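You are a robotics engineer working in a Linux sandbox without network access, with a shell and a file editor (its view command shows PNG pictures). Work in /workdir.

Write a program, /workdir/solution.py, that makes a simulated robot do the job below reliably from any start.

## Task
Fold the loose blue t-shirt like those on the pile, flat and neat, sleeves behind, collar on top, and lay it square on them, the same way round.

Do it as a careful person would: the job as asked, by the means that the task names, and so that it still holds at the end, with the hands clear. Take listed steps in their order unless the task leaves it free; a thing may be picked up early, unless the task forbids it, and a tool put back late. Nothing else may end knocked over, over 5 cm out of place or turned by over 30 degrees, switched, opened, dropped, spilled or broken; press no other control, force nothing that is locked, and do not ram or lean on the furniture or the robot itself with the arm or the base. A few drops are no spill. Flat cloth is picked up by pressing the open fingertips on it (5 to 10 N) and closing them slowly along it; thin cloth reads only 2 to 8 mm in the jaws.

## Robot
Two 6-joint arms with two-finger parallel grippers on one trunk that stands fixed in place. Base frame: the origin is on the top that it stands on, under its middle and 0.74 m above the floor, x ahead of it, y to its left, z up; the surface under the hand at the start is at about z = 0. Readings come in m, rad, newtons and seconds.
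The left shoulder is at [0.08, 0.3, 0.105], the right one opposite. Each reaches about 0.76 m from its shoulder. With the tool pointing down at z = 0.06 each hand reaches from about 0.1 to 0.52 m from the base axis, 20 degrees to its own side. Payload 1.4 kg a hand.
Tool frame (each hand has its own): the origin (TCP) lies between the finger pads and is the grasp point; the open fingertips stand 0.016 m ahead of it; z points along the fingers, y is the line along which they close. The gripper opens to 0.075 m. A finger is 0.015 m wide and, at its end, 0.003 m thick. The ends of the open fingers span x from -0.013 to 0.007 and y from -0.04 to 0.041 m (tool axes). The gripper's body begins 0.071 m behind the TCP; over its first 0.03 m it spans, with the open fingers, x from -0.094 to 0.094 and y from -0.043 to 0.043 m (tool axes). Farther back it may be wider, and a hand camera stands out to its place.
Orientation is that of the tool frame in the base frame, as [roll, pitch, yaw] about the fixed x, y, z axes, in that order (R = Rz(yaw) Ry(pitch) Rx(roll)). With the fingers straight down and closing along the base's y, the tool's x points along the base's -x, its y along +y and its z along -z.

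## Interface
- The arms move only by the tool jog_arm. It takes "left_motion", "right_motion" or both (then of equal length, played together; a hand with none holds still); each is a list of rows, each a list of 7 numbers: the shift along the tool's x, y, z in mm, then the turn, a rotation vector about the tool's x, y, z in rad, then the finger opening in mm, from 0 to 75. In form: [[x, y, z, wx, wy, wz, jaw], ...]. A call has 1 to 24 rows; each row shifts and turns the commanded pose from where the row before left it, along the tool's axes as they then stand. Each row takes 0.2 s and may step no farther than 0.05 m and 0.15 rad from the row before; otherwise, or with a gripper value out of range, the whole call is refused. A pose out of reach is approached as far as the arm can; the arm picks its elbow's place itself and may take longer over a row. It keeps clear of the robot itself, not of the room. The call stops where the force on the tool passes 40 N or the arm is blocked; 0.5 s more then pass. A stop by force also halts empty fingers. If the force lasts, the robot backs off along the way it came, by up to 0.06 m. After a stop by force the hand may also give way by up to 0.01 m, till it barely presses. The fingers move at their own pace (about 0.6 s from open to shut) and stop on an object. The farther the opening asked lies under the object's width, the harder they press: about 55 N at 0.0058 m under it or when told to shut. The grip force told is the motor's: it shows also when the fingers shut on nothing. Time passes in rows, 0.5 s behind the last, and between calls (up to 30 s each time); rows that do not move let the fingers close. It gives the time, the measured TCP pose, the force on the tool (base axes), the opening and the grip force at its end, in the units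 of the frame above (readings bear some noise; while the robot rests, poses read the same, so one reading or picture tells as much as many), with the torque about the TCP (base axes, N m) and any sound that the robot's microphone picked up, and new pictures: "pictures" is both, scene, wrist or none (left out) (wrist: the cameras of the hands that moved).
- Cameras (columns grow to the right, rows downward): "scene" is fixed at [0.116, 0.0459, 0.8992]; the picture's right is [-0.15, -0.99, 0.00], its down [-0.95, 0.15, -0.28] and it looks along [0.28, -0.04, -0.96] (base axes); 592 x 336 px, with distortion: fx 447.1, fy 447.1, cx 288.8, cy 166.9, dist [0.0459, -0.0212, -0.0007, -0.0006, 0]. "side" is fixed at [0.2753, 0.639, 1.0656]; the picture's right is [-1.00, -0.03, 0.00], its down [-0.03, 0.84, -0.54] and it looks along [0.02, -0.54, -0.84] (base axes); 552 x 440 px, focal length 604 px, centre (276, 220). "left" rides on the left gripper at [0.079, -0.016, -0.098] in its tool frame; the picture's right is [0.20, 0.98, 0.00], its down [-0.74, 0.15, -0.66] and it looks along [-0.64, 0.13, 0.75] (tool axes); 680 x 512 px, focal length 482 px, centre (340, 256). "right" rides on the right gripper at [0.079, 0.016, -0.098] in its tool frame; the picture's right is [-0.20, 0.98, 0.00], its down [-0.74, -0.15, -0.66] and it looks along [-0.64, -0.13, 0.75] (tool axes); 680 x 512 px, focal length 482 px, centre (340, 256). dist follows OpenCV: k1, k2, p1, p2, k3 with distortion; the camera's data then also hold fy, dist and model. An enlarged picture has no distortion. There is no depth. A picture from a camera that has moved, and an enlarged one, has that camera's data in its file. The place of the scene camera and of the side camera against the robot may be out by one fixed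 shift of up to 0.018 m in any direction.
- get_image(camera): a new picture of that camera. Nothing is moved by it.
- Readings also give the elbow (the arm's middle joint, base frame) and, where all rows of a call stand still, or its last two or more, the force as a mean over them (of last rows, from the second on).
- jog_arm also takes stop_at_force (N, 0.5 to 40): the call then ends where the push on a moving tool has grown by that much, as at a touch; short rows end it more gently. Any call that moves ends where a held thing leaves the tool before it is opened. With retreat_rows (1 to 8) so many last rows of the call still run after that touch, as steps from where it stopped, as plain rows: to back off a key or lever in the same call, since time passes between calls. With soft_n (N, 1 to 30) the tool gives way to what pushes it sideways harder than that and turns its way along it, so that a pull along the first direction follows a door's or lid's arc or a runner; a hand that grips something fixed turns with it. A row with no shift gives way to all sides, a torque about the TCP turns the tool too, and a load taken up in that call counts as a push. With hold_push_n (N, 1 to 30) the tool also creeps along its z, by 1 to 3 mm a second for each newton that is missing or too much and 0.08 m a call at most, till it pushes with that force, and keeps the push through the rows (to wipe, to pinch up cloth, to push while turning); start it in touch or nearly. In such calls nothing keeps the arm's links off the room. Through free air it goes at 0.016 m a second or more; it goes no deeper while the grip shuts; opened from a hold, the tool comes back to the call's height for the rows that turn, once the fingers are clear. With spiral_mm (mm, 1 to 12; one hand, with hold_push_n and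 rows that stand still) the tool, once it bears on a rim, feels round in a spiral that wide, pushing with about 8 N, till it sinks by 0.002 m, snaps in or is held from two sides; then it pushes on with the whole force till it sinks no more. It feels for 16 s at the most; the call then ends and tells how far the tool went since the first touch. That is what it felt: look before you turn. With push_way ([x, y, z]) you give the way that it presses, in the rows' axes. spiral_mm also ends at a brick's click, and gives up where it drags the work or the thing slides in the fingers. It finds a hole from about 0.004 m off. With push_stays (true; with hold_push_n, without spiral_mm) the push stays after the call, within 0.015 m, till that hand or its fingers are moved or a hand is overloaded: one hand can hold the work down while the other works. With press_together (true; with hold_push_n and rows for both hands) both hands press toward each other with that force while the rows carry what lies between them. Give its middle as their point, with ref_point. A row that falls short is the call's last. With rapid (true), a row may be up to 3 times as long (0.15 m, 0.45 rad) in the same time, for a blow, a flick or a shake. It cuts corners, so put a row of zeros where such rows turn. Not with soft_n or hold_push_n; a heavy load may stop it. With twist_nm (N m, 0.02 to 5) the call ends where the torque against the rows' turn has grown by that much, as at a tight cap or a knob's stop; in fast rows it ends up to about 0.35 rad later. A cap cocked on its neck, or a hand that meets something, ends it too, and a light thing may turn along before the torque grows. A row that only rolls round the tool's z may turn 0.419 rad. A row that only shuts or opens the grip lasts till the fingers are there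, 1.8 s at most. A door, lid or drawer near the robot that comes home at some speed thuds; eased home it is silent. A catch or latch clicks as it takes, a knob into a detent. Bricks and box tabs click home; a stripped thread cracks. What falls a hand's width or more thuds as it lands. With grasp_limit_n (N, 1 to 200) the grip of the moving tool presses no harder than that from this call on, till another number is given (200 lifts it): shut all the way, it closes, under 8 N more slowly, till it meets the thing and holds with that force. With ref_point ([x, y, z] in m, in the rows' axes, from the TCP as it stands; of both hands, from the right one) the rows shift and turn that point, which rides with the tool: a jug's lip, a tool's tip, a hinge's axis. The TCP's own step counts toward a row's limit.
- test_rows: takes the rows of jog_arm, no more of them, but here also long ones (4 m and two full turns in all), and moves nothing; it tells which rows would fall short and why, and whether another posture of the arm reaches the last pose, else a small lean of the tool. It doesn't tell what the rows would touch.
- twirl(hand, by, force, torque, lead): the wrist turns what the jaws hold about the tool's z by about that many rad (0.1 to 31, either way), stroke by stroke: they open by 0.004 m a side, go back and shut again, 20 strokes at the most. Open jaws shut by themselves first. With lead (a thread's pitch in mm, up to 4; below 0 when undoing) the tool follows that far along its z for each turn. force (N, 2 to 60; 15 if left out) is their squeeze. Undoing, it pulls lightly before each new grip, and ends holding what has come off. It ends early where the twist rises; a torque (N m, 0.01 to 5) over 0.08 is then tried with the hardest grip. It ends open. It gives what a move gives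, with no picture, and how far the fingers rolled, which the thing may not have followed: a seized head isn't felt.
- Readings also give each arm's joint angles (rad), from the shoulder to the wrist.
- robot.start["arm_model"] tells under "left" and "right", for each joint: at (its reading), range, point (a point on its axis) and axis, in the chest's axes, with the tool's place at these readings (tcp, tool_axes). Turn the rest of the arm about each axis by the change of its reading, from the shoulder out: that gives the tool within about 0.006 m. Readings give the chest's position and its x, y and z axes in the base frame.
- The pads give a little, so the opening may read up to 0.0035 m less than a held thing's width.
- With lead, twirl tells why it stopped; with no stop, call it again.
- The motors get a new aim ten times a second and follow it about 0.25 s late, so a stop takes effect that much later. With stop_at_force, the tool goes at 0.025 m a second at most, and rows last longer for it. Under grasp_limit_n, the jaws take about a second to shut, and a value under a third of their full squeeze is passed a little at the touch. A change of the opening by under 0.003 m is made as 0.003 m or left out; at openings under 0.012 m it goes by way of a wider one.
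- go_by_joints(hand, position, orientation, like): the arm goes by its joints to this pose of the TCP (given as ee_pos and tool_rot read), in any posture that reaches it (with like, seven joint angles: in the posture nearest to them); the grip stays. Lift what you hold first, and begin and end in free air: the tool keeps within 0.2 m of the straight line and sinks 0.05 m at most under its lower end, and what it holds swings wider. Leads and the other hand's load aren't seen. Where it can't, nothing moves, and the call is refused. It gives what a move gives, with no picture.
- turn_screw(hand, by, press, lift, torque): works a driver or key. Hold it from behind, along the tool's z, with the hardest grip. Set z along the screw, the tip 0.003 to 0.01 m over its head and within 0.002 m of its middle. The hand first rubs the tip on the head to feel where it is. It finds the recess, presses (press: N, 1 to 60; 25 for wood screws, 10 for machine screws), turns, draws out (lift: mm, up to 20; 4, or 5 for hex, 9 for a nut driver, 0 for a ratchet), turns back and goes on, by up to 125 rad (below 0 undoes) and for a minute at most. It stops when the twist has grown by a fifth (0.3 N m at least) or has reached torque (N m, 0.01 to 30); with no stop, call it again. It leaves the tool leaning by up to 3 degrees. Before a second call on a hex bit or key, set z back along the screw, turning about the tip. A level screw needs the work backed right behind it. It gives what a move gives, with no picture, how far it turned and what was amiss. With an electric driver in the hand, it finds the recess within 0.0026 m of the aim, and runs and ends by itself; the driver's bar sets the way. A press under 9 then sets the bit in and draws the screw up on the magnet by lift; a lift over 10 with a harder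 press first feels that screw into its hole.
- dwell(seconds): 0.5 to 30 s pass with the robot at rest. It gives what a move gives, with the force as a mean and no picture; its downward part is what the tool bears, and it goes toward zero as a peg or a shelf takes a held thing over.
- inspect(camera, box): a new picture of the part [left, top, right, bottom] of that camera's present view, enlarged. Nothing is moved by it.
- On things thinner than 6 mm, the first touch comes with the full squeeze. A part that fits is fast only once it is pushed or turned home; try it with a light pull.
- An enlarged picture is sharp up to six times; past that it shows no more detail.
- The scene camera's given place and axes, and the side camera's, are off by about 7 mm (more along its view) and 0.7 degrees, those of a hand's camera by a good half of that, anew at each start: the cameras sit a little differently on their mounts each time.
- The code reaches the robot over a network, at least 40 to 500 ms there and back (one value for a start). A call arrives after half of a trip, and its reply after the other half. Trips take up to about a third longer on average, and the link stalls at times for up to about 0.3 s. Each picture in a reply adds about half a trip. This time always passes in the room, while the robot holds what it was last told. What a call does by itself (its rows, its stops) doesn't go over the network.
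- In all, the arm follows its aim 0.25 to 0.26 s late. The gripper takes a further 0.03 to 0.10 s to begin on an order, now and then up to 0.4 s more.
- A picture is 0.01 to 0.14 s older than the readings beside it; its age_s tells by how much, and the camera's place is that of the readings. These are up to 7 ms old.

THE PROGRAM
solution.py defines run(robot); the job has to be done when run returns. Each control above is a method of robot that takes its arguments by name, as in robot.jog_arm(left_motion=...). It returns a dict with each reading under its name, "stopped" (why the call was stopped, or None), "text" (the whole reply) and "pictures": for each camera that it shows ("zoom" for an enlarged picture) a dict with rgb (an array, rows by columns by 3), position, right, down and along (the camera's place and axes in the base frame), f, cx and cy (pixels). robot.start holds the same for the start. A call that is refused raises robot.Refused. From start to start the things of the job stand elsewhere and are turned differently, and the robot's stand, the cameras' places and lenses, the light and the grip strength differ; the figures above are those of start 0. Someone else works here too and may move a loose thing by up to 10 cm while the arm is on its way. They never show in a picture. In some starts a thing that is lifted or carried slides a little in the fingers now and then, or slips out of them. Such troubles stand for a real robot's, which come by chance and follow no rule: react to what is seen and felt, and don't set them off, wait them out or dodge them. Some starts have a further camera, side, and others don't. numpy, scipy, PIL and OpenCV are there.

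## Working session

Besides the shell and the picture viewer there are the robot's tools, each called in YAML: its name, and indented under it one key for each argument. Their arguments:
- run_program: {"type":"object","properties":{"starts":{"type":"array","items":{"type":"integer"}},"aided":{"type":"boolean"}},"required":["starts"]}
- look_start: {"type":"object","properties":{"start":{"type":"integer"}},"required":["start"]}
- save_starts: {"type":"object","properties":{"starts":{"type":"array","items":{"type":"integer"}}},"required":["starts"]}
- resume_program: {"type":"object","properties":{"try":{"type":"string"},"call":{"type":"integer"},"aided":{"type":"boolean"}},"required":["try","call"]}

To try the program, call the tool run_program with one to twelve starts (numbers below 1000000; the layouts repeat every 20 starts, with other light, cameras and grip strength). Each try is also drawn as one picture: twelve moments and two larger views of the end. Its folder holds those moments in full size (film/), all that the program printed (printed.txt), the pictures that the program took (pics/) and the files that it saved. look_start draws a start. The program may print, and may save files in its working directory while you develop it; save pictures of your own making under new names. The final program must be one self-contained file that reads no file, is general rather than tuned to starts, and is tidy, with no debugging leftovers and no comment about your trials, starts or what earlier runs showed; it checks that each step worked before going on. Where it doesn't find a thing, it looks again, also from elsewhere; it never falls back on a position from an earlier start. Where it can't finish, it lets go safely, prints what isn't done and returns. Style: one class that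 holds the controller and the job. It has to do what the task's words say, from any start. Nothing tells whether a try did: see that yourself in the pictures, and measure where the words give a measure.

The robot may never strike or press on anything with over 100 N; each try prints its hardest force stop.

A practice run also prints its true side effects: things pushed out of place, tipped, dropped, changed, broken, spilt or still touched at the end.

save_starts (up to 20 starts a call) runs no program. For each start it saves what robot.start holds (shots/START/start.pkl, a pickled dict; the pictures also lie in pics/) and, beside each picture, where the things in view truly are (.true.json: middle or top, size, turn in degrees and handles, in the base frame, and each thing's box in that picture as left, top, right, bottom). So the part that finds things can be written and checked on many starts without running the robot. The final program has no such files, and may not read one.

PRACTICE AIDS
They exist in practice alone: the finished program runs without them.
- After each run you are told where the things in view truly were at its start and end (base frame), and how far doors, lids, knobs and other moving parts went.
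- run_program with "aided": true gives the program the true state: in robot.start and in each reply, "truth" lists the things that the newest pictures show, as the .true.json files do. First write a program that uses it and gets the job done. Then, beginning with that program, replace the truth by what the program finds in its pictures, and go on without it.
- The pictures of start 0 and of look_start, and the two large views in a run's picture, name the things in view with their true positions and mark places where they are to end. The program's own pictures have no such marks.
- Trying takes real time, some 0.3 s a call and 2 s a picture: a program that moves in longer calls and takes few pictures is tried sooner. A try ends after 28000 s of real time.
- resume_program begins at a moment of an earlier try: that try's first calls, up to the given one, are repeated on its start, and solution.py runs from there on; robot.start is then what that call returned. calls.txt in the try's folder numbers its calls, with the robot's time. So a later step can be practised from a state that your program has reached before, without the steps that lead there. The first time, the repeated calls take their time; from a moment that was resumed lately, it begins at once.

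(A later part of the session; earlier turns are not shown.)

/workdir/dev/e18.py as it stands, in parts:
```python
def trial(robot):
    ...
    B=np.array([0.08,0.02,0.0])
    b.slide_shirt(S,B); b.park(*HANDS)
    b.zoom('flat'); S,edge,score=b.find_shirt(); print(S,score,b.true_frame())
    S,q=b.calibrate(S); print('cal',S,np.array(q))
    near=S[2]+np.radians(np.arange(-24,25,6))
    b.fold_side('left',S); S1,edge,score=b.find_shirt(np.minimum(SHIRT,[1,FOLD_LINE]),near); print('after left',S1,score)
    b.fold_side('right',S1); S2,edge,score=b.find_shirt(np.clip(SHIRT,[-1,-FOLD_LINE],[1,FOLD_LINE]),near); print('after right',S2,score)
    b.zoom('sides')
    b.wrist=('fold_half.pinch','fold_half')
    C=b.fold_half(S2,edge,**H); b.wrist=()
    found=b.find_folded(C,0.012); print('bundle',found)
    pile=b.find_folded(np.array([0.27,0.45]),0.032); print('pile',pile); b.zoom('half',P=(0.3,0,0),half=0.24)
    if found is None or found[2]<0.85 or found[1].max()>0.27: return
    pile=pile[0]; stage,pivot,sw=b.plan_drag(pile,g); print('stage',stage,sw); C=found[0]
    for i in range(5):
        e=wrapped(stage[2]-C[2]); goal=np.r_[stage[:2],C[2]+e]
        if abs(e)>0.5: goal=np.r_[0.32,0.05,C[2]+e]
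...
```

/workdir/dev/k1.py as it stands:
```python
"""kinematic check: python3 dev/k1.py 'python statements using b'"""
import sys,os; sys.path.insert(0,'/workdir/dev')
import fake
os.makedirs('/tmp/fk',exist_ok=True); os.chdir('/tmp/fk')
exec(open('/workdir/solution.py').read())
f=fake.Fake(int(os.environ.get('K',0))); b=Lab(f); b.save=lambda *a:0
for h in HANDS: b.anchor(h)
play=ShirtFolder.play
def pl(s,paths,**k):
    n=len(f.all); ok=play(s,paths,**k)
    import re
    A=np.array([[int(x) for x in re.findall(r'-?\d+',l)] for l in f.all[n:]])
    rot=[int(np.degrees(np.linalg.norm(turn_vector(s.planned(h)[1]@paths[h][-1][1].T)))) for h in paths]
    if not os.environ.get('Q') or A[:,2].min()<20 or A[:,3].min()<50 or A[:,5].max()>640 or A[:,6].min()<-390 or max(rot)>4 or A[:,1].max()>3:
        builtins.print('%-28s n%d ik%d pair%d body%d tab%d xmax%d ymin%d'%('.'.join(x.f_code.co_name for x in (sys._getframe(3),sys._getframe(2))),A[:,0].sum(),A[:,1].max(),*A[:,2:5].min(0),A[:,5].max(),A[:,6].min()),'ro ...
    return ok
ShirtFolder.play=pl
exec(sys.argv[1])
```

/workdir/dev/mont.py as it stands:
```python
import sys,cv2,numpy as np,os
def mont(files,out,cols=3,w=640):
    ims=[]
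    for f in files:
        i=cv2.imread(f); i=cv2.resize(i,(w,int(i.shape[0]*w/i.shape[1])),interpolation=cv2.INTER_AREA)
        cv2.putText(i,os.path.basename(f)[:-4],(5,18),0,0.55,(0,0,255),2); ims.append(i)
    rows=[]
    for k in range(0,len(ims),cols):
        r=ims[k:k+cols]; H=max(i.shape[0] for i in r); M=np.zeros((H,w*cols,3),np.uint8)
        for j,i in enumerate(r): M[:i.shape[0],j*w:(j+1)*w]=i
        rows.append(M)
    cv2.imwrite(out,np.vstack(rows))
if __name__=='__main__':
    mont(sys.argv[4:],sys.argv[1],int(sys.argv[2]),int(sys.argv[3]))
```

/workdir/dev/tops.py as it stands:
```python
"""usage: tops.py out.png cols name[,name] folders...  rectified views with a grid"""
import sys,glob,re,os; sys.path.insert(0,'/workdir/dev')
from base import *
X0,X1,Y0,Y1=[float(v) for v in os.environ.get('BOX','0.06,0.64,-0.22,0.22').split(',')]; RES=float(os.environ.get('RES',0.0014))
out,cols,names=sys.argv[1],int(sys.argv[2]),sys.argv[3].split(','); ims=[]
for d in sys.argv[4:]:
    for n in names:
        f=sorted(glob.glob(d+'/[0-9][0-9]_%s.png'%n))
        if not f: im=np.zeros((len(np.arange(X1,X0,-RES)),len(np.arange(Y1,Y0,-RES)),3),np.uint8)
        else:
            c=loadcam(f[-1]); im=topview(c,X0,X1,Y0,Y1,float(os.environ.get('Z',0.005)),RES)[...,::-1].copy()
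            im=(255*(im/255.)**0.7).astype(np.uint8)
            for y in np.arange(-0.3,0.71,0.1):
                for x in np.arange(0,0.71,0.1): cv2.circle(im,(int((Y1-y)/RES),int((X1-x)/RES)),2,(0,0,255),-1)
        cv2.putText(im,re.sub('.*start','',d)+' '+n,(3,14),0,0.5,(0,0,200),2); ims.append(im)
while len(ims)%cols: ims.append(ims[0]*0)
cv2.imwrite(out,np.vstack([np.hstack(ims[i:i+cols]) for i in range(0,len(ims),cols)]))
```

```bash
cd /workdir && Q=1 python3 dev/k1.py "
P=np.load('/workdir/dev/piles.npy'); b.park(*HANDS)
for k,(gu,bias) in {0:(-0.04,0.1),1:(-0.105,0.19),2:(-0.02,0.1),3:(-0.07,0.15),5:(-0.04,0.1),7:(-0.07,0.15),8:(-0.105,0.19),9:(-0.04,0.1),10:(-0.105,0.19),12:(-0.02,0.1),13:(-0.07,0.15),17:(-0.07,0.15)}.items():
    pile=P[k].copy(); g=np.array([gu,0.088])
    stage,pivot,sw=b.plan_drag(pile,g,bias)
    builtins.print(k,pile,'stage',stage,sw)
    b.look_down(pile)
    C=np.array([0.32,0.05,stage[2]+0.2])
    b.shove(b.route(C,stage)); b.look_down(stage)
    b.drag(stage,FOLDED,pile,g,bias)
    b.look_down(pile)
    b.shove(list(np.linspace(pile+[0.01,0.01,0.2],pile,7)),z=0.048)
    for v in (-0.05,0.05):
        spots={'left':(place(pile,-0.09,v,0.05),tool(pile[2]+np.pi/2,0,0) if pile[2]>0.2 else tool(pile[2],0,0),50)}
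        b.hover(spots,0.05); b.press(spots,6); b.rise(['left'],0.06)
" 2>&1 | grep -v -E "let_go|rot \[(5|6|7|8|9|1[0-9])\]$" | head -70
```

```text
0 [0.236 0.496 0.489] stage [0.47  0.36  0.589] 0.0
1 [0.235 0.492 0.105] stage [0.52  0.312 0.055] 0.24
<module>.shove               n24 ik0 pair237 body171 tab72 xmax656 ymin-31 rot [0]
shove.rise                   n4 ik0 pair510 body142 tab80 xmax655 ymin245 rot [2]
2 [0.255 0.529 0.489] stage [0.441 0.362 0.589] 0.0
3 [0.277 0.518 0.087] stage [0.514 0.311 0.117] 0.12
<module>.shove               n24 ik0 pair237 body168 tab74 xmax653 ymin-32 rot [0]
shove.rise                   n4 ik0 pair510 body142 tab82 xmax652 ymin242 rot [2]
5 [0.241 0.469 0.279] stage [0.441 0.287 0.379] 0.0
hover.go                     n12 ik0 pair441 body49 tab184 xmax363 ymin183 rot [0]
<module>.press               n7 ik0 pair442 body49 tab122 xmax236 ymin183 rot [0]
7 [0.24  0.534 0.506] stage [0.499 0.386 0.266] 0.39
<module>.shove               n28 ik0 pair239 body172 tab76 xmax642 ymin-30 rot [0]
8 [ 0.241  0.47  -0.105] stage [0.511 0.304 0.085] 0.0
<module>.shove               n24 ik0 pair237 body167 tab75 xmax652 ymin-33 rot [0]
shove.rise                   n4 ik0 pair510 body141 tab83 xmax650 ymin235 rot [2]
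9 [0.313 0.448 0.052] stage [0.467 0.226 0.152] 0.0
10 [ 0.27   0.468 -0.559] stage [ 0.44   0.2   -0.369] 0.0
12 [0.327 0.524 0.524] stage [0.493 0.339 0.414] 0.21
<module>.shove               n25 ik0 pair239 body163 tab80 xmax643 ymin-32 rot [0]
shove.rise                   n4 ik0 pair510 body144 tab88 xmax641 ymin255 rot [3]
13 [0.224 0.483 0.017] stage [0.475 0.275 0.167] 0.0
17 [ 0.28   0.474 -0.035] stage [0.514 0.247 0.085] 0.03
<module>.shove               n21 ik0 pair235 body166 tab74 xmax648 ymin-34 rot [0]
shove.rise                   n4 ik0 pair473 body137 tab82 xmax648 ymin178 rot [2]
```

run_program:
  starts: [100,101,102,103,105,107,108,109,110,112,113,117]
  aided: true

```text
start 100: the program ran to its end; ended at 266 s after 127 calls; force stops 0; side effects: none; picture: runs/024_start100/film.png
truly, at the start (base frame, m): blue t-shirt middle [0.364, 0.051, 0.002], its own corners (two of the hem, then the upper outer ends) [[0.141, -0.126, 0.002], [0.125, 0.207, 0.002], [0.467, 0.309, 0.003], [0.491, -0.195, 0.003]], the middle of its top edge [0.567, 0.061, 0.002], 100% lying open; folded blue t-shirt middle [0.236, 0.496, 0.031], turned -62.0 degrees; folded blue t-shirt middle [0.239, 0.484, 0.01], turned -64.0 degrees
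truly, at the end (base frame, m): blue t-shirt middle [0.242, 0.488, 0.048], its own corners (two of the hem, then the upper outer ends) [[0.3, 0.592, 0.051], [0.388, 0.458, 0.021], [0.248, 0.529, 0.055], [0.254, 0.483, 0.046]], the middle of its top edge [0.329, 0.548, 0.05], 31% lying open; folded blue t-shirt middle [0.224, 0.506, 0.031], turned -61.0 degrees; folded blue t-shirt middle [0.237, 0.485, 0.01], turned -64.0 degrees

start 101: the program ran to its end; ended at 275 s after 124 calls; force stops 0; side effects: none; picture: runs/024_start101/film.png
truly, at the start (base frame, m): blue t-shirt middle [0.369, -0.043, 0.002], its own corners (two of the hem, then the upper outer ends) [[0.165, -0.242, 0.002], [0.115, 0.087, 0.002], [0.445, 0.224, 0.003], [0.52, -0.275, 0.003]], the middle of its top edge [0.57, -0.013, 0.002], 100% lying open; folded blue t-shirt middle [0.235, 0.492, 0.031], turned -84.0 degrees; folded blue t-shirt middle [0.237, 0.488, 0.01], turned -87.0 degrees
truly, at the end (base frame, m): blue t-shirt middle [0.106, 0.146, 0.014], its own corners (two of the hem, then the upper outer ends) [[0.22, 0.246, 0.006], [0.254, 0.118, 0.006], [0.098, 0.18, 0.009], [0.096, 0.17, 0.005]], the middle of its top edge [0.129, 0.088, 0.021], 30% lying open; folded blue t-shirt middle [0.235, 0.492, 0.031], turned -84.0 degrees; folded blue t-shirt middle [0.237, 0.488, 0.01], turned -87.0 degrees
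EXC

start 102: the program ran to its end; ended at 287 s after 131 calls; force stops 0; side effects: none; picture: runs/024_start102/film.png
truly, at the start (base frame, m): blue t-shirt middle [0.317, 0.018, 0.002], its own corners (two of the hem, then the upper outer ends) [[0.046, -0.072, 0.002], [0.145, 0.246, 0.002], [0.502, 0.225, 0.003], [0.351, -0.257, 0.003]], the middle of its top edge [0.51, -0.042, 0.002], 100% lying open; folded blue t-shirt middle [0.255, 0.529, 0.031], turned -62.0 degrees; folded blue t-shirt middle [0.257, 0.517, 0.01], turned -65.0 degrees
truly, at the end (base frame, m): blue t-shirt middle [0.267, 0.521, 0.052], its own corners (two of the hem, then the upper outer ends) [[0.302, 0.634, 0.048], [0.395, 0.51, 0.037], [0.3, 0.478, 0.047], [0.262, 0.54, 0.046]], the middle of its top edge [0.352, 0.583, 0.049], 29% lying open; folded blue t-shirt middle [0.254, 0.53, 0.031], turned -62.0 degrees; folded blue t-shirt middle [0.257, 0.517, 0.01], turned -65.0 degrees

start 103: the program ran to its end; ended at 155 s after 79 calls; force stops 0; side effects: none; picture: runs/024_start103/film.png
truly, at the start (base frame, m): blue t-shirt middle [0.305, 0.012, 0.002], its own corners (two of the hem, then the upper outer ends) [[0.124, -0.209, 0.002], [0.038, 0.112, 0.002], [0.35, 0.285, 0.003], [0.481, -0.202, 0.003]], the middle of its top edge [0.501, 0.064, 0.002], 100% lying open; folded blue t-shirt middle [0.277, 0.518, 0.031], turned -85.0 degrees; folded blue t-shirt middle [0.279, 0.513, 0.01], turned -87.0 degrees
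truly, at the end (base frame, m): blue t-shirt middle [0.173, 0.2, 0.013], its own corners (two of the hem, then the upper outer ends) [[0.029, 0.097, 0.012], [0.025, 0.281, 0.009], [0.178, 0.16, 0.018], [0.167, 0.202, 0.004]], the middle of its top edge [0.177, 0.266, 0.026], 34% lying open; napkin middle [-0.199, 0.9, 0.022], its own corners [[-0.307, 0.994, 0.021], [-0.307, 0.988, 0.022], [-0.3, 0.99, 0.023], [-0.297, 0.993, 0.024]], 26% lying open; folded blue t-shirt middle [0.277, 0.518, 0.031], turned -85.0 degrees; folded blue t-shirt middle [0.279, 0.513, 0.01], turned -87.0 degrees
EXC

start 105: the program ran to its end; ended at 284 s after 131 calls; force stops 1, the hardest at 40 N; side effects: none; picture: runs/024_start105/film.png
truly, at the start (base frame, m): blue t-shirt middle [0.44, 0.081, 0.002], its own corners (two of the hem, then the upper outer ends) [[0.233, -0.115, 0.002], [0.188, 0.215, 0.002], [0.52, 0.346, 0.003], [0.588, -0.154, 0.003]], the middle of its top edge [0.641, 0.108, 0.002], 100% lying open; folded blue t-shirt middle [0.241, 0.469, 0.031], turned -74.0 degrees; folded blue t-shirt middle [0.243, 0.466, 0.01], turned -77.0 degrees
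truly, at the end (base frame, m): blue t-shirt middle [0.251, 0.462, 0.052], its own corners (two of the hem, then the upper outer ends) [[0.32, 0.538, 0.046], [0.356, 0.421, 0.035], [0.283, 0.497, 0.049], [0.272, 0.46, 0.046]], the middle of its top edge [0.348, 0.496, 0.048], 27% lying open; folded blue t-shirt middle [0.23, 0.48, 0.031], turned -71.0 degrees; folded blue t-shirt middle [0.241, 0.468, 0.01], turned -76.0 degrees

start 107: the program ran to its end; ended at 350 s after 141 calls; force stops 1, the hardest at 40 N; side effects: none; picture: runs/024_start107/film.png
truly, at the start (base frame, m): blue t-shirt middle [0.378, 0.01, 0.002], its own corners (two of the hem, then the upper outer ends) [[0.202, -0.215, 0.002], [0.109, 0.105, 0.002], [0.418, 0.284, 0.003], [0.558, -0.201, 0.003]], the middle of its top edge [0.573, 0.066, 0.002], 100% lying open; folded blue t-shirt middle [0.24, 0.534, 0.031], turned -61.0 degrees; folded blue t-shirt middle [0.242, 0.523, 0.01], turned -64.0 degrees
truly, at the end (base frame, m): blue t-shirt middle [0.237, 0.553, 0.053], its own corners (two of the hem, then the upper outer ends) [[0.283, 0.657, 0.045], [0.36, 0.534, 0.047], [0.261, 0.605, 0.047], [0.222, 0.568, 0.046]], the middle of its top edge [0.32, 0.613, 0.049], 27% lying open; folded blue t-shirt middle [0.24, 0.534, 0.031], turned -61.0 degrees; folded blue t-shirt middle [0.242, 0.523, 0.01], turned -64.0 degrees

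start 108: the program ran to its end; ended at 259 s after 129 calls; force stops 0; side effects: none; picture: runs/024_start108/film.png
truly, at the start (base frame, m): blue t-shirt middle [0.414, 0.0, 0.002], its own corners (two of the hem, then the upper outer ends) [[0.208, -0.198, 0.002], [0.161, 0.132, 0.002], [0.492, 0.266, 0.003], [0.563, -0.234, 0.003]], the middle of its top edge [0.615, 0.028, 0.002], 100% lying open; folded blue t-shirt middle [0.241, 0.47, 0.031], turned -96.0 degrees; folded blue t-shirt middle [0.239, 0.457, 0.01], turned -99.0 degrees
truly, at the end (base frame, m): blue t-shirt middle [0.252, 0.468, 0.052], its own corners (two of the hem, then the upper outer ends) [[0.357, 0.529, 0.045], [0.349, 0.387, 0.031], [0.28, 0.504, 0.052], [0.263, 0.442, 0.047]], the middle of its top edge [0.353, 0.464, 0.047], 28% lying open; folded blue t-shirt middle [0.238, 0.472, 0.031], turned -96.0 degrees; folded blue t-shirt middle [0.239, 0.457, 0.01], turned -99.0 degrees

start 109: the program ran to its end; ended at 277 s after 123 calls; force stops 0; side effects: none; picture: runs/024_start109/film.png
truly, at the start (base frame, m): blue t-shirt middle [0.356, -0.066, 0.002], its own corners (two of the hem, then the upper outer ends) [[0.113, -0.216, 0.002], [0.137, 0.116, 0.002], [0.488, 0.177, 0.003], [0.453, -0.326, 0.003]], the middle of its top edge [0.558, -0.081, 0.002], 100% lying open; folded blue t-shirt middle [0.313, 0.448, 0.031], turned -87.0 degrees; folded blue t-shirt middle [0.313, 0.441, 0.01], turned -90.0 degrees
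truly, at the end (base frame, m): blue t-shirt middle [0.319, 0.438, 0.051], its own corners (two of the hem, then the upper outer ends) [[0.408, 0.503, 0.047], [0.421, 0.375, 0.026], [0.337, 0.454, 0.049], [0.315, 0.464, 0.046]], the middle of its top edge [0.423, 0.452, 0.049], 28% lying open; folded blue t-shirt middle [0.305, 0.464, 0.031], turned -85.0 degrees; folded blue t-shirt middle [0.312, 0.445, 0.01], turned -89.0 degrees

start 110: the program ran to its end; ended at 275 s after 128 calls; force stops 1, the hardest at 40 N; side effects: none; picture: runs/024_start110/film.png
truly, at the start (base frame, m): blue t-shirt middle [0.496, 0.056, 0.002], its own corners (two of the hem, then the upper outer ends) [[0.292, -0.144, 0.002], [0.242, 0.186, 0.002], [0.57, 0.321, 0.002], [0.648, -0.176, 0.003]], the middle of its top edge [0.697, 0.087, 0.002], 100% lying open; folded blue t-shirt middle [0.27, 0.468, 0.031], turned -122.0 degrees; folded blue t-shirt middle [0.263, 0.466, 0.01], turned -125.0 degrees
truly, at the end (base frame, m): blue t-shirt middle [0.29, 0.464, 0.053], its own corners (two of the hem, then the upper outer ends) [[0.406, 0.459, 0.041], [0.342, 0.354, 0.036], [0.334, 0.478, 0.058], [0.304, 0.461, 0.047]], the middle of its top edge [0.358, 0.418, 0.048], 27% lying open; folded blue t-shirt middle [0.27, 0.468, 0.031], turned -122.0 degrees; folded blue t-shirt middle [0.263, 0.466, 0.01], turned -125.0 degrees

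start 112: the program ran to its end; ended at 297 s after 134 calls; force stops 0; side effects: none; picture: runs/024_start112/film.png
truly, at the start (base frame, m): blue t-shirt middle [0.361, 0.033, 0.002], its own corners (two of the hem, then the upper outer ends) [[0.113, -0.108, 0.002], [0.148, 0.223, 0.002], [0.502, 0.272, 0.003], [0.449, -0.23, 0.003]], the middle of its top edge [0.563, 0.012, 0.002], 100% lying open; folded blue t-shirt middle [0.329, 0.513, 0.01], turned -62.0 degrees
truly, at the end (base frame, m): blue t-shirt middle [0.339, 0.52, 0.052], its own corners (two of the hem, then the upper outer ends) [[0.365, 0.64, 0.048], [0.47, 0.52, 0.03], [0.345, 0.56, 0.061], [0.323, 0.537, 0.046]], the middle of its top edge [0.423, 0.586, 0.049], 29% lying open; folded blue t-shirt middle [0.327, 0.525, 0.031], turned -60.0 degrees; folded blue t-shirt middle [0.329, 0.513, 0.01], turned -62.0 degrees

start 113: the program ran to its end; ended at 312 s after 128 calls; force stops 0; side effects: none; picture: runs/024_start113/film.png
truly, at the start (base frame, m): blue t-shirt middle [0.428, 0.038, 0.002], its own corners (two of the hem, then the upper outer ends) [[0.202, -0.136, 0.002], [0.191, 0.197, 0.002], [0.535, 0.294, 0.003], [0.551, -0.21, 0.003]], the middle of its top edge [0.631, 0.045, 0.002], 100% lying open; folded blue t-shirt middle [0.224, 0.483, 0.031], turned -89.0 degrees; folded blue t-shirt middle [0.223, 0.474, 0.01], turned -92.0 degrees
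truly, at the end (base frame, m): blue t-shirt middle [0.23, 0.469, 0.054], its own corners (two of the hem, then the upper outer ends) [[0.324, 0.535, 0.047], [0.325, 0.398, 0.04], [0.236, 0.443, 0.047], [0.248, 0.503, 0.047]], the middle of its top edge [0.327, 0.482, 0.048], 26% lying open; folded blue t-shirt middle [0.222, 0.484, 0.031], turned -89.0 degrees; folded blue t-shirt middle [0.223, 0.474, 0.01], turned -92.0 degrees

start 117: the program ran to its end; ended at 138 s after 73 calls; force stops 0; side effects: none; picture: runs/024_start117/film.png
truly, at the start (base frame, m): blue t-shirt middle [0.463, 0.008, 0.002], its own corners (two of the hem, then the upper outer ends) [[0.216, -0.135, 0.002], [0.249, 0.197, 0.002], [0.602, 0.248, 0.003], [0.553, -0.254, 0.003]], the middle of its top edge [0.665, -0.011, 0.002], 100% lying open; folded blue t-shirt middle [0.28, 0.474, 0.031], turned -92.0 degrees; folded blue t-shirt middle [0.279, 0.463, 0.01], turned -94.0 degrees
truly, at the end (base frame, m): blue t-shirt middle [0.295, 0.014, 0.007], its own corners (two of the hem, then the upper outer ends) [[0.069, -0.073, 0.007], [0.076, 0.104, 0.007], [0.418, -0.011, 0.019], [0.415, 0.04, 0.017]], the middle of its top edge [0.489, 0.015, 0.002], 55% lying open; folded blue t-shirt middle [0.28, 0.474, 0.031], turned -92.0 degrees; folded blue t-shirt middle [0.279, 0.463, 0.01], turned -94.0 degrees
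```

```bash
cd /workdir; R=$(for k in 100 101 102 103 105 107 108 109 110 112 113 117; do echo runs/024_start$k; done) && BOX=0.06,0.56,-0.14,0.18 RES=0.0014 python3 dev/tops.py /tmp/a.png 6 sides $R && BOX=0.15,0.45,-0.14,0.16 RES=0.0011 Z=0.012 python3 dev/tops.py /tmp/b.png 6 half $R; python3 dev/mont.py /tmp/c.png 1 1600 /tmp/a.png /tmp/b.png; for r in $R; do echo $r; grep -E "^(variant|after right|hem|bundle|pile |onpile|STOP|[A-Za-z]*Error|    >>)" $r/log.txt | cut -c1-190; done
```

```text
runs/024_start100
variant {'fold': 0.102} [-0.04   0.088] 0.1
after right [0.085 0.023 0.014] 0.8355108499526978 [ 0.128 -0.101] [ 0.107 -0.094] [ 0.092 -0.096]
hem -0.0007585215092757343 [ 0.124 -0.102] [ 0.108 -0.099]
bundle [ 0.286  0.033 -3.136] [0.222 0.232] 0.8347381041855422
pile [0.224 0.493 0.502] [0.221 0.185] 0.7019004553365598
onpile [ 0.016 -0.008] 0.13000000000000078 0.7850516438484192 [-0.112 -0.124] [0.131 0.105]
onpile [ 0.015 -0.01 ] 0.08500000000000041 0.7559714317321777 [-0.112 -0.122] [0.13  0.105]
onpile [ 0.013 -0.009] 0.08500000000000041 0.737930417060852 [-0.112 -0.122] [0.129 0.105]
runs/024_start101
variant {'skew': 0.035} [-0.105  0.088] 0.19
after right [0.068 0.015 0.014] 0.8896008729934692 [ 0.081 -0.091] [ 0.084 -0.092] [ 0.094 -0.094]
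hem -0.015497083891510626 [ 0.129 -0.046] [ 0.117 -0.062]
bundle [ 0.263  0.077 -2.922] [0.258 0.205] 0.8392208759220563
pile [ 0.226  0.495 -1.464] [0.189 0.223] 0.8717916694934583
STOP None [(array([ 1.11, -0.29,  0.  ,  2.46,  0.91,  1.6 ,  0.25]), [1.5, -5.2, 8.4])] ]
STOP None [(array([ 1.02, -0.22,  0.  ,  2.37,  0.92,  1.6 , -0.05]), [0.6, 0.4, 1.7])] right_elbow: [0.065, -0.2999, 0.3689]
STOP None [(array([ 1.02, -0.22,  0.  ,  2.37,  0.92,  1.6 , -0.05]), [1.8, -1.3, 1.6])] right_elbow: [0.065, -0.2999, 0.3689]
ValueError: zero-size array to reduction operation maximum which has no identity
runs/024_start102
variant {'fold': 0.103, 'skew': 0.03, 'end_lean': 0.35} [-0.02   0.088] 0.1
after right [ 0.091  0.041 -0.009] 0.8959199786186218 [ 0.102 -0.095] [ 0.091 -0.095] [ 0.098 -0.094]
hem -0.0029014033802908404 [ 0.093 -0.1  ] [ 0.093 -0.098]
bundle [ 0.293  0.039 -3.116] [0.227 0.208] 0.8782302391272666
pile [0.253 0.527 0.49 ] [0.222 0.186] 0.7095535314558294
onpile [ 0.025 -0.006] 0.1750000000000007 0.7140675187110901 [-0.104 -0.131] [0.138 0.104]
onpile [ 0.022 -0.007] 0.14500000000000046 0.6243814826011658 [-0.105 -0.129] [0.137 0.103]
onpile [ 0.022 -0.007] 0.13000000000000078 0.583025336265564 [-0.105 -0.129] [0.134 0.1  ]
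runs/024_start103
variant {'fold': 0.102} [-0.07   0.088] 0.15
after right [ 0.081  0.044 -0.035] 0.8304024338722229 [ 0.097 -0.096] [ 0.094 -0.106] [ 0.098 -0.095]
STOP stopped in row 4 (right hand): the held thing left the tool; the commanded pose is now the measured one [(array([ 0.33,  0.73,  0.  ,  1.16,  0.92,  1.18, -0.99]), [-0.4, -0.2, -1.3]), 
hem 0.0 [ 0.105 -0.113] [ 0.104 -0.089]
bundle [0.268 0.055 3.134] [0.244 0.238] 0.8388046716157099
pile [ 0.27   0.501 -3.049] [0.22  0.185] 0.7227534423421055
STOP None [(array([ 0.81, -0.38,  0.  ,  2.53,  1.  ,  1.62,  1.  ]), [0.4, -4.4, 2.7])] 
TypeError: cannot unpack non-iterable NoneType object
runs/024_start105
variant {'skew': 0.035} [-0.04   0.088] 0.1
after right [ 0.086  0.021 -0.001] 0.8639839887619019 [ 0.089 -0.091] [ 0.09  -0.091] [ 0.1   -0.097]
STOP stopped in row 3 (right hand): the force on the tool passed its limit at 40 N (the readings are from after the stop); the commanded pose is now the measured one [(array([ 0.31,  0.84,  
hem 0.0005970986870755749 [ 0.095 -0.084] [ 0.097 -0.088]
bundle [0.287 0.028 3.135] [0.224 0.206] 0.8776049246494525
pile [0.239 0.479 0.268] [0.224 0.19 ] 0.7071938925791039
onpile [ 0.02  -0.009] 0.07000000000000028 0.7723560333251953 [-0.116 -0.116] [0.136 0.108]
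onpile [ 0.018 -0.006] 0.10000000000000053 0.7127724885940552 [-0.116 -0.114] [0.136 0.108]
onpile [ 0.018 -0.006] 0.055000000000000604 0.6542243957519531 [-0.116 -0.114] [0.135 0.108]
runs/024_start107
variant {'fold': 0.103, 'skew': 0.03, 'end_lean': 0.35} [-0.07   0.088] 0.15
after right [ 0.091 -0.007  0.03 ] 0.9118461608886719 [ 0.1   -0.098] [ 0.092 -0.091] [ 0.097 -0.097]
STOP stopped in row 4 (right hand): the force on the tool passed its limit at 40 N (the readings are from after the stop); the commanded pose is now the measured one [(array([ 0.34,  0.88,  
hem -0.0061829997539853505 [ 0.081 -0.111] [ 0.083 -0.106]
bundle [ 0.291 -0.014 -3.094] [0.224 0.207] 0.8153626608760334
pile [0.23  0.545 0.523] [0.222 0.187] 0.7099372489511641
onpile [0.015 0.018] 0.055000000000000604 0.7873243093490601 [-0.107 -0.091] [0.134 0.13 ]
onpile [0.014 0.019] 0.055000000000000604 0.8144447803497314 [-0.107 -0.09 ] [0.135 0.129]
onpile [0.013 0.017] 0.055000000000000604 0.8002812266349792 [-0.107 -0.091] [0.132 0.127]
runs/024_start108
variant {'fold': 0.102} [-0.105  0.088] 0.19
after right [ 0.089  0.033 -0.007] 0.9164380431175232 [ 0.093 -0.094] [ 0.09  -0.089] [ 0.091 -0.091]
hem -0.009272460697904647 [ 0.127 -0.059] [ 0.113 -0.072]
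bundle [0.285 0.057 3.089] [0.226 0.205] 0.8276769882320689
pile [ 0.236  0.469 -0.094] [0.219 0.189] 0.713094149135147
onpile [0.021 0.003] 0.08500000000000041 0.8719902038574219 [-0.109 -0.107] [0.138 0.115]
onpile [0.019 0.005] 0.08500000000000041 0.8692586421966553 [-0.109 -0.107] [0.134 0.113]
onpile [0.017 0.004] 0.07000000000000073 0.8180344700813293 [-0.109 -0.107] [0.132 0.111]
runs/024_start109
variant {'skew': 0.035} [-0.04   0.088] 0.1
after right [0.079 0.024 0.007] 0.9157091379165649 [ 0.095 -0.096] [ 0.094 -0.094] [ 0.094 -0.096]
hem 4.9810547394342086e-05 [ 0.087 -0.102] [ 0.092 -0.097]
bundle [ 0.281  0.023 -3.14 ] [0.22  0.208] 0.8409088594998516
pile [0.303 0.451 0.053] [0.22  0.185] 0.7023557679674953
onpile [ 0.024 -0.015] 0.1600000000000006 0.7521264553070068 [-0.113 -0.125] [0.135 0.108]
onpile [ 0.017 -0.006] 0.10000000000000053 0.7725821733474731 [-0.113 -0.116] [0.125 0.108]
onpile [ 0.017 -0.008] 0.07000000000000073 0.7548513412475586 [-0.111 -0.115] [0.125 0.108]
runs/024_start110
variant {'fold': 0.103, 'skew': 0.03, 'end_lean': 0.35} [-0.105  0.088] 0.19
after right [ 0.093  0.019 -0.023] 0.8815896511077881 [ 0.083 -0.092] [ 0.086 -0.091] [ 0.098 -0.094]
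STOP stopped in row 4 (left hand): the force on the tool passed its limit at 40 N (the readings are from after the stop); the commanded pose is now the measured one [(array([ 0.32,  1.  ,  0
hem -0.0026032361645472717 [ 0.077 -0.097] [ 0.085 -0.093]
bundle [0.296 0.004 3.139] [0.222 0.206] 0.8285423573086277
pile [ 0.266  0.475 -0.576] [0.224 0.193] 0.7189276301425596
onpile [0.032 0.018] 0.1750000000000007 0.8534124493598938 [-0.109 -0.096] [0.145 0.123]
onpile [0.023 0.014] 0.08500000000000041 0.7317817807197571 [-0.109 -0.094] [0.145 0.119]
onpile [0.021 0.013] 0.08500000000000041 0.6873011589050293 [-0.109 -0.095] [0.145 0.115]
runs/024_start112
variant {'fold': 0.102} [-0.02   0.088] 0.1
after right [0.078 0.021 0.003] 0.8757110834121704 [ 0.112 -0.098] [ 0.096 -0.095] [ 0.094 -0.095]
hem 0.00040178098354355115 [ 0.095 -0.111] [ 0.09  -0.105]
bundle [ 0.281  0.018 -3.122] [0.226 0.207] 0.8871605630913225
pile [0.327 0.517 0.517] [0.219 0.184] 0.7112540442002265
onpile [ 0.021 -0.004] 0.14500000000000046 0.8600752949714661 [-0.104 -0.123] [0.138 0.106]
onpile [ 0.019 -0.003] 0.14500000000000046 0.833045244216919 [-0.104 -0.123] [0.136 0.105]
onpile [ 0.018 -0.002] 0.1600000000000006 0.7890834212303162 [-0.104 -0.123] [0.135 0.105]
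runs/024_start113
variant {'skew': 0.035} [-0.07   0.088] 0.15
after right [0.078 0.013 0.022] 0.8759188055992126 [ 0.09  -0.081] [ 0.092 -0.085] [ 0.099 -0.098]
hem 0.0007595419205373988 [ 0.072 -0.097] [ 0.084 -0.094]
bundle [ 0.283  0.01  -3.079] [0.223 0.209] 0.8000277794006233
pile [0.222 0.491 0.016] [0.221 0.186] 0.7161620760566814
onpile [ 0.024 -0.023] -0.019999999999999574 0.7651731371879578 [-0.105 -0.127] [0.137 0.09 ]
onpile [ 0.016 -0.013] 0.04000000000000048 0.7435125708580017 [-0.105 -0.116] [0.129 0.092]
onpile [ 0.014 -0.011] 0.04000000000000048 0.7325264811515808 [-0.105 -0.115] [0.127 0.092]
runs/024_start117
variant {'fold': 0.103, 'skew': 0.03, 'end_lean': 0.35} [-0.07   0.088] 0.15
after right [0.07  0.009 0.007] 0.875717043876648 [ 0.102 -0.102] [ 0.096 -0.094] [ 0.096 -0.098]
hem 0.0 [ 0.098 -0.101] [ 0.095 -0.096]
bundle [ 0.278  0.007 -3.13 ] [0.437 0.208] 0.8704574396794471
pile [0.272 0.471 3.109] [0.221 0.189] 0.7014888309720372
```

View /tmp/c.png

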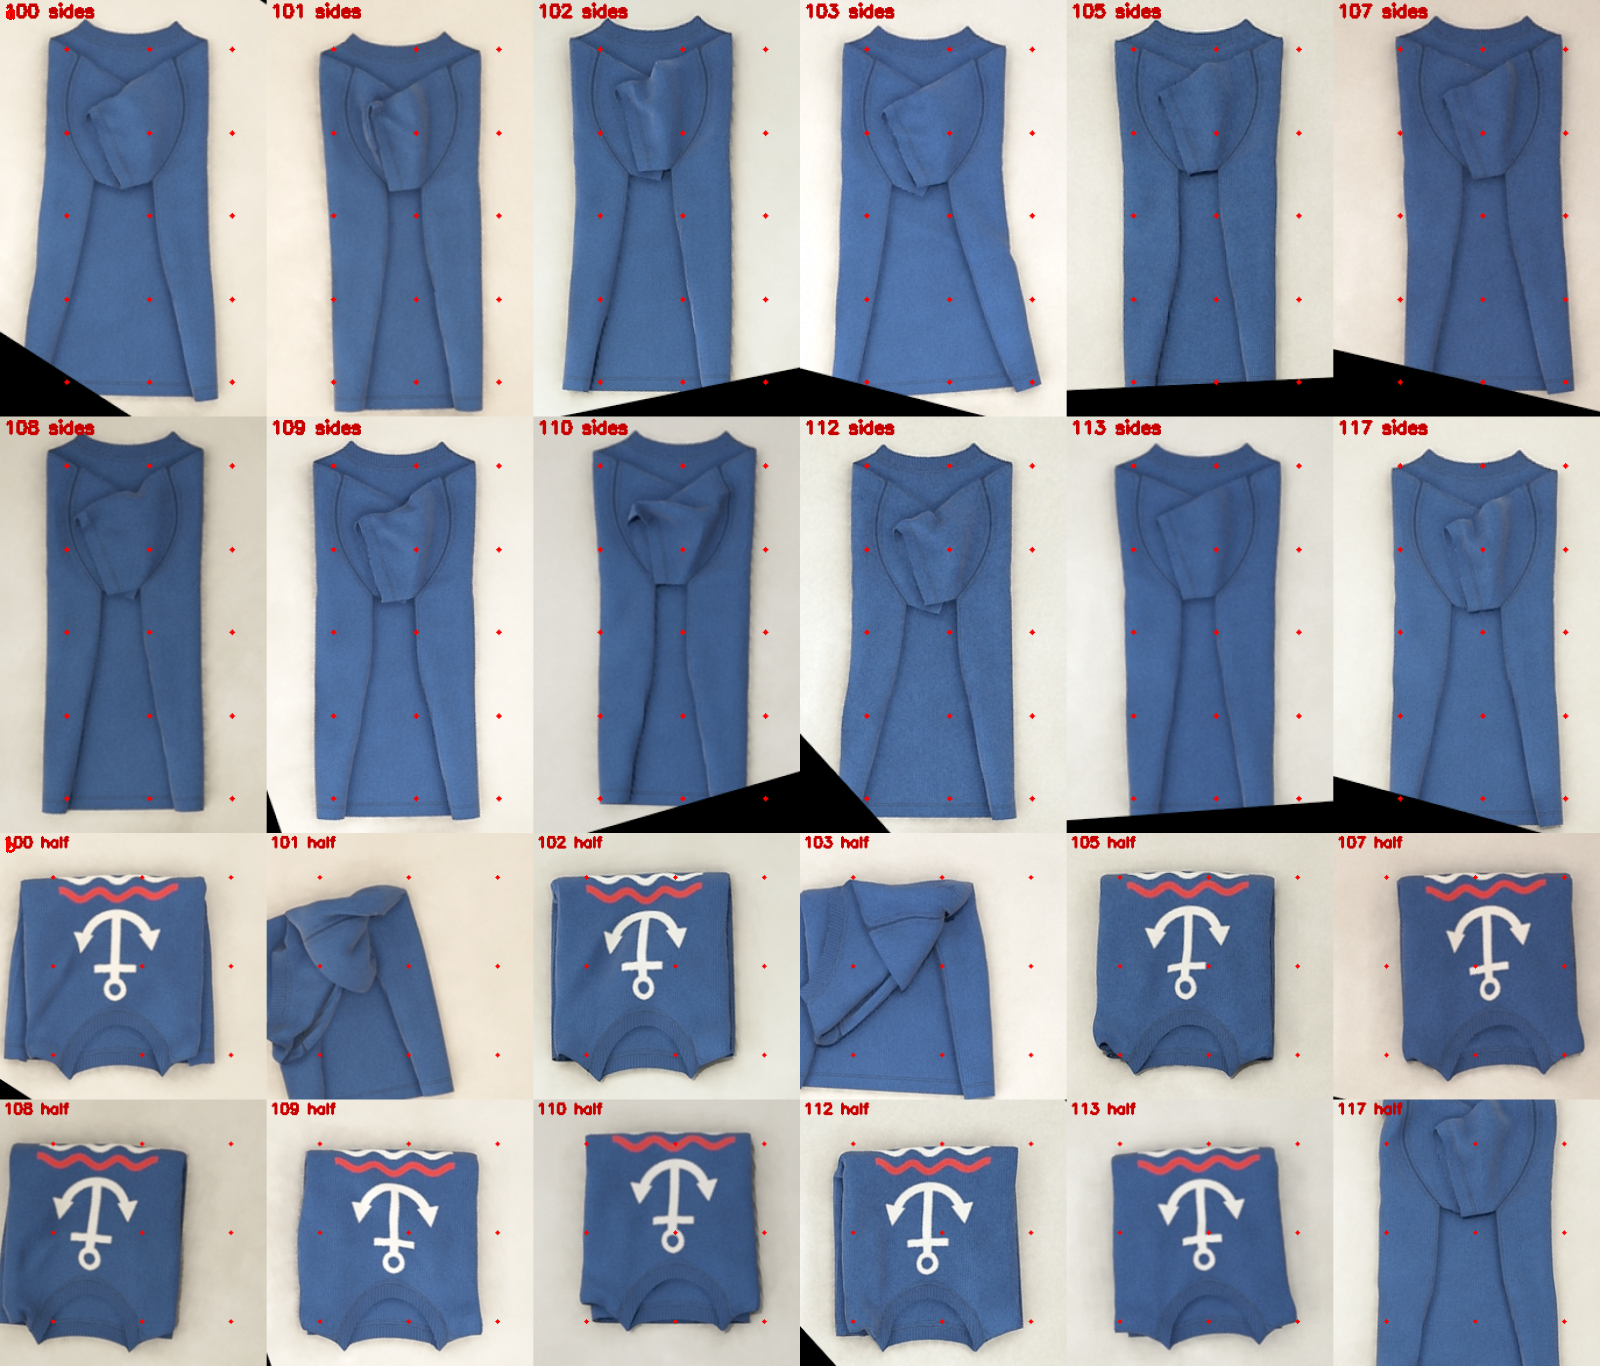

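```bash
cd /workdir && for k in 101 103 117 108 105; do echo "== $k"; sed -n '/^sides/,/^hem/p' runs/024_start$k/log.txt | tail -n +2 | cut -c1-400 | sed 's/rt[0-9]* //; s/fold_half.//' | awk '/^    /{printf " | %s", substr($0,5); next}{printf "\n%s",$0}' | sed 's/  */ /g; s/the commanded pose is now the measured one//'; echo; done; grep -h STOP runs/024_start107/log.txt runs/024_start110/log.txt | cut -c150-400
```

```text
== 101

pinch.hover.go t100.1 | l p[495 108 63] err[ 1 -5 4] rot[-1 -1 -1] F[-8 3 -2] w43.9 | r p[498 -68 63] err[2 4 4] rot[ 1 -1 1] F[-9 -3 -2] w43.9
pinch.press t102.2 | l p[491 109 15] err[-3 -4 -4] rot[ 0 0 -1] F[-1 0 2] w43.9 | r p[494 -70 19] err[-2 2 0] rot[0 0 1] F[4 1 4] w43.5
pinch t103.9 | l p[485 107 14] err[-4 -4 -4] rot[-1 1 -1] F[10 0 4] w32.0 | r p[492 -68 19] err[1 1 1] rot[0 0 0] F[11 1 5] w32.0
pinch t106.6 | l p[472 104 14] err[-5 -3 -2] rot[-1 2 0] F[8 0 5] w2.0 | r p[477 -62 18] err[2 3 2] rot[1 0 0] F[8 2 5] w0.0
let_go t108.8 | r p[487 -63 64] err[2 1 8] rot[ 1 -1 0] F[-11 -3 -2] w29.9
pinch.hover.go t110.4 | r p[495 -72 68] err[ 0 -1 8] rot[ 1 -1 0] F[-11 -4 -3] w47.9
pinch.press t112.5 | r p[494 -73 20] err[-1 -2 0] rot[0 0 0] F[-1 0 3] w47.9
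pinch t114.2 | r p[488 -69 19] err[-1 0 1] rot[0 1 0] F[11 0 6] w36.0
pinch t116.9 | r p[470 -60 17] err[-3 2 1] rot[1 1 0] F[8 2 7] w0.7
let_go t119.0 | r p[489 -60 65] err[5 2 9] rot[ 1 -2 0] F[-11 -2 -1] w29.9
pinch.hover.go t120.1 | r p[496 -71 67] err[4 0 7] rot[ 0 -1 0] F[-10 -4 -3] w52.0
pinch.press t122.2 | r p[493 -74 20] err[ 0 -3 0] rot[0 0 0] F[1 1 6] w51.7
pinch t123.8 | r p[488 -70 19] err[ 1 -2 0] rot[0 0 0] F[ 7 -2 5] w40.1
pinch t126.5 | r p[469 -60 16] err[1 0 1] rot[ 0 0 -1] F[8 2 7] w0.0
let_go t128.8 | r p[483 -58 65] err[ 5 2 10] rot[ 1 -2 0] F[-9 -3 -1] w29.9
t132.0 | l p[571 105 33] err[-4 0 -5] rot[0 1 0] F[ 2 -2 2] w2.0 | r p[588 -58 46] err[ 0 -2 8] rot[ 0 -1 0] F[-1 -1 3] w0.0
hem -0.015497083891510626 [ 0.129 -0.046] [ 0.117 -0.062]
== 103

pinch.hover.go t89.9 | l p[514 119 65] err[ 7 -7 6] rot[ 0 -2 0] F[-10 1 -2] w43.7 | r p[506 -61 67] err[4 3 7] rot[ 1 -2 1] F[-9 -4 -2] w43.9
pinch.press t91.8 | l p[503 121 27] err[-3 -5 8] rot[-1 0 -1] F[ 4 -2 9] w43.4 | r p[501 -63 23] err[-1 1 3] rot[0 0 1] F[6 2 9] w43.7
pinch t93.3 | l p[501 119 27] err[ 1 -5 8] rot[-1 -1 0] F[8 0 7] w31.7 | r p[500 -62 22] err[4 0 4] rot[ 1 -1 0] F[10 -1 7] w32.2
pinch t95.8 | l p[489 118 25] err[ 4 -5 9] rot[-2 -1 1] F[6 0 6] w1.4 | r p[483 -53 21] err[4 1 5] rot[ 1 -1 -1] F[8 0 7] w1.9
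STOP stopped in row 4 (right hand): the held thing left the tool;  [(array([ 0.33, 0.73, 0. , 1.16, 0.92, 1.18, -0.99]), [-0.4, -0.2, -1.3]), (array([ 0.45, 0.76, 0. , 1.11, 0.84, 1.18, -0.72]), [-0.1, 0.1, 0.0])] 
t99.7 | l p[524 117 47] err[-69 4 9] rot[ 1 17 0] F[1 0 0] w1.4 | r p[520 -52 47] err[-67 5 9] rot[ 1 16 0] F[1 0 0] w0.0
hem 0.0 [ 0.105 -0.113] [ 0.104 -0.089]
== 117

pinch.hover.go t86.1 | l p[499 99 65] err[ 2 -8 5] rot[ 0 -1 0] F[-10 2 -2] w44.0 | r p[496 -84 59] err[2 1 0] rot[ 0 -1 0] F[-10 -4 -3] w43.7
pinch.press t87.9 | l p[492 101 21] err[-5 -6 2] rot[ 0 0 -1] F[-1 0 6] w44.0 | r p[494 -83 23] err[0 1 3] rot[ 0 -1 1] F[ 1 -1 3] w43.7
pinch t89.3 | l p[490 98 22] err[-1 -7 3] rot[-1 0 -1] F[10 -1 6] w32.1 | r p[489 -82 21] err[1 0 2] rot[1 0 0] F[11 0 6] w31.9
pinch t91.7 | l p[479 98 20] err[ 1 -6 5] rot[-2 0 0] F[ 9 -1 5] w1.1 | r p[475 -73 19] err[3 3 4] rot[1 0 0] F[9 2 5] w1.1
let_go t93.5 | l p[490 100 59] err[ 2 -4 4] rot[-1 -1 0] F[-8 3 -1] w30.2 | r p[486 -74 65] err[4 2 9] rot[ 1 -2 0] F[-10 -3 -2] w30.0
pinch.hover.go t94.8 | l p[494 103 67] err[-1 -3 7] rot[-1 0 -1] F[-12 2 -3] w48.3 | r p[494 -86 68] err[ 2 -2 8] rot[ 1 -1 0] F[-10 -3 -2] w48.1
pinch.press t96.6 | l p[495 104 23] err[ 0 -2 3] rot[-1 0 -1] F[ 0 -1 6] w48.1 | r p[493 -86 22] err[ 1 -2 2] rot[0 0 0] F[3 0 7] w47.8
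pinch t98.0 | l p[491 101 22] err[ 2 -3 3] rot[-1 0 0] F[11 1 6] w36.2 | r p[490 -83 21] err[ 4 -1 2] rot[1 0 0] F[ 9 -2 5] w36.2
pinch t100.3 | l p[487 101 19] err[16 2 3] rot[ 0 -3 1] F[10 0 6] w0.0 | r p[473 -73 18] err[6 1 3] rot[ 0 -1 0] F[8 2 8] w0.0
let_go t102.3 | l p[488 96 63] err[ 6 -3 8] rot[-1 -2 0] F[-11 1 -2] w30.5 | r p[480 -72 63] err[3 2 7] rot[ 1 -2 0] F[-10 -3 -3] w30.0
pinch.hover.go t103.6 | l p[496 106 65] err[3 1 5] rot[ 0 -1 0] F[-10 2 -2] w52.4 | r p[490 -85 67] err[ 0 -2 6] rot[ 0 -1 0] F[-12 -2 -3] w52.1
pinch.press t105.4 | l p[495 107 22] err[2 2 2] rot[0 0 0] F[0 0 9] w52.1 | r p[490 -85 21] err[ 0 -2 1] rot[0 0 0] F[4 2 9] w51.8
pinch t106.8 | l p[492 104 22] err[4 1 3] rot[ 0 -1 0] F[10 1 7] w40.2 | r p[487 -82 21] err[ 3 -2 2] rot[0 0 0] F[11 -1 7] w40.0
pinch t109.2 | l p[486 102 18] err[20 7 3] rot[ 1 -4 1] F[9 0 6] w0.0 | r p[467 -71 18] err[4 1 3] rot[ 0 -1 0] F[7 1 7] w0.0
let_go t111.0 | l p[481 97 62] err[6 3 7] rot[ 0 -2 1] F[-9 2 -2] w30.2 | r p[480 -71 64] err[7 1 8] rot[ 1 -2 0] F[-10 -2 -1] w30.0
t113.9 | l p[587 97 45] err[ 1 -1 7] rot[0 0 0] F[-1 0 3] w0.0 | r p[586 -72 43] err[ 1 -2 6] rot[0 0 0] F[0 0 3] w0.0
hem 0.0 [ 0.098 -0.101] [ 0.095 -0.096]
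== 108

pinch.hover.go t87.0 | l p[514 118 64] err[-3 -2 4] rot[0 0 0] F[-12 4 -5] w43.7 | r p[523 -59 70] err[ 4 1 10] rot[ 1 -2 1] F[-6 -4 -1] w43.9
pinch.press t88.7 | l p[516 117 22] err[-1 -3 2] rot[ 0 -1 -1] F[4 0 2] w43.7 | r p[523 -57 24] err[4 2 5] rot[ 1 -2 0] F[-1 -1 2] w43.9
pinch t90.1 | l p[508 115 20] err[-3 -3 1] rot[-1 1 0] F[10 0 6] w31.7 | r p[505 -53 23] err[-10 4 5] rot[0 1 1] F[ 1 -1 2] w31.7
pinch t92.5 | l p[497 111 19] err[-3 -3 3] rot[-2 1 0] F[10 0 7] w2.6 | r p[503 -51 18] err[-5 3 3] rot[1 1 0] F[11 3 6] w1.2
let_go t94.3 | r p[516 -49 46] err[ -2 5 -10] rot[ 2 -2 -1] F[ 2 1 -3] w29.8
pinch.hover.go t95.6 | r p[516 -55 53] err[-2 4 -7] rot[0 1 0] F[ 1 1 -2] w47.8
pinch.press t97.4 | r p[519 -54 22] err[2 5 2] rot[ 1 -2 1] F[0 1 2] w47.8
pinch t98.8 | r p[511 -53 19] err[-1 3 0] rot[1 0 1] F[ 3 -2 3] w36.5
pinch t101.1 | r p[493 -48 17] err[-4 4 2] rot[1 1 0] F[10 2 7] w1.9
t103.7 | l p[595 108 35] err[-5 -1 -3] rot[0 1 0] F[ 2 -2 2] w2.6 | r p[591 -48 38] err[-5 0 0] rot[0 1 0] F[2 2 3] w1.9
hem -0.009272460697904647 [ 0.127 -0.059] [ 0.113 -0.072]
== 105

pinch.hover.go t98.1 | l p[518 112 64] err[ 8 -8 4] rot[-1 -2 0] F[-12 3 -3] w44.1 | r p[513 -72 68] err[0 3 8] rot[ 0 -1 1] F[-10 -3 -4] w44.1
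STOP stopped in row 3 (right hand): the force on the tool passed its limit at 40 N (the readings are from after the stop);  [(array([ 0.31, 0.84, 0. , 0.99, 1.12, 1.11, -0.82]), [-5.2, 2.2, -0.9]), (array([ 0.4 , 0.99, 0. , 0.76, 1.24, 1.12, -0.82]), [-0.5, -0.6, -0.1])] 
pinch.press t101.4 | l p[507 114 38] err[-3 -5 18] rot[ 0 0 -1] F[ 1 -1 -1] w44.1 | r p[502 -76 26] err[-11 -1 7] rot[-1 3 1] F[4 2 2] w44.1
let_go t103.8 | l p[523 114 86] err[ 6 -1 9] rot[-1 -2 0] F[-11 2 -2] w30.0 | r p[514 -75 66] err[2 1 0] rot[ 1 -3 -1] F[ 3 2 -1] w30.0
pinch.hover.go t104.9 | l p[504 119 51] err[-3 1 -9] rot[1 2 0] F[12 -3 2] w48.0 | r p[507 -76 47] err[ -5 -1 -13] rot[-1 2 0] F[12 4 1] w48.0
pinch.press t106.9 | l p[499 121 22] err[-9 2 2] rot[0 2 1] F[ 4 0 11] w47.7 | r p[503 -78 24] err[-8 -3 4] rot[-1 1 0] F[5 2 7] w47.7
pinch t108.5 | l p[497 118 22] err[-5 1 3] rot[0 1 1] F[9 1 7] w35.7 | r p[502 -76 23] err[-4 -4 4] rot[-1 1 -1] F[11 0 8] w36.0
pinch t111.1 | l p[485 110 21] err[-5 2 5] rot[0 2 1] F[6 0 7] w5.1 | r p[489 -63 22] err[-3 -1 7] rot[ 0 1 -1] F[9 2 8] w4.8
t113.9 | l p[586 111 39] err[-3 0 1] rot[1 1 0] F[-2 0 2] w4.8 | r p[588 -65 37] err[-5 -1 -1] rot[0 1 0] F[2 0 3] w2.7
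hem 0.0005970986870755749 [ 0.095 -0.084] [ 0.097 -0.088]
the measured one [(array([ 0.34,  0.88,  0.  ,  0.94,  1.13,  1.1 , -0.79]), [-6.6, 1.6, -1.9]), (array([ 0.38,  0.99,  0.  ,  0.76,  1.26,  1.14, -0.87]), [-3.6, -1.3, -1.9])] 
he measured one [(array([ 0.32,  1.  ,  0.  ,  0.75,  1.29,  1.08, -0.85]), [-0.4, 2.1, 0.5]), (array([ 0.35,  0.98,  0.  ,  0.76,  1.23,  1.11, -0.78]), [-3.1, -1.6, -1.6])] 
```

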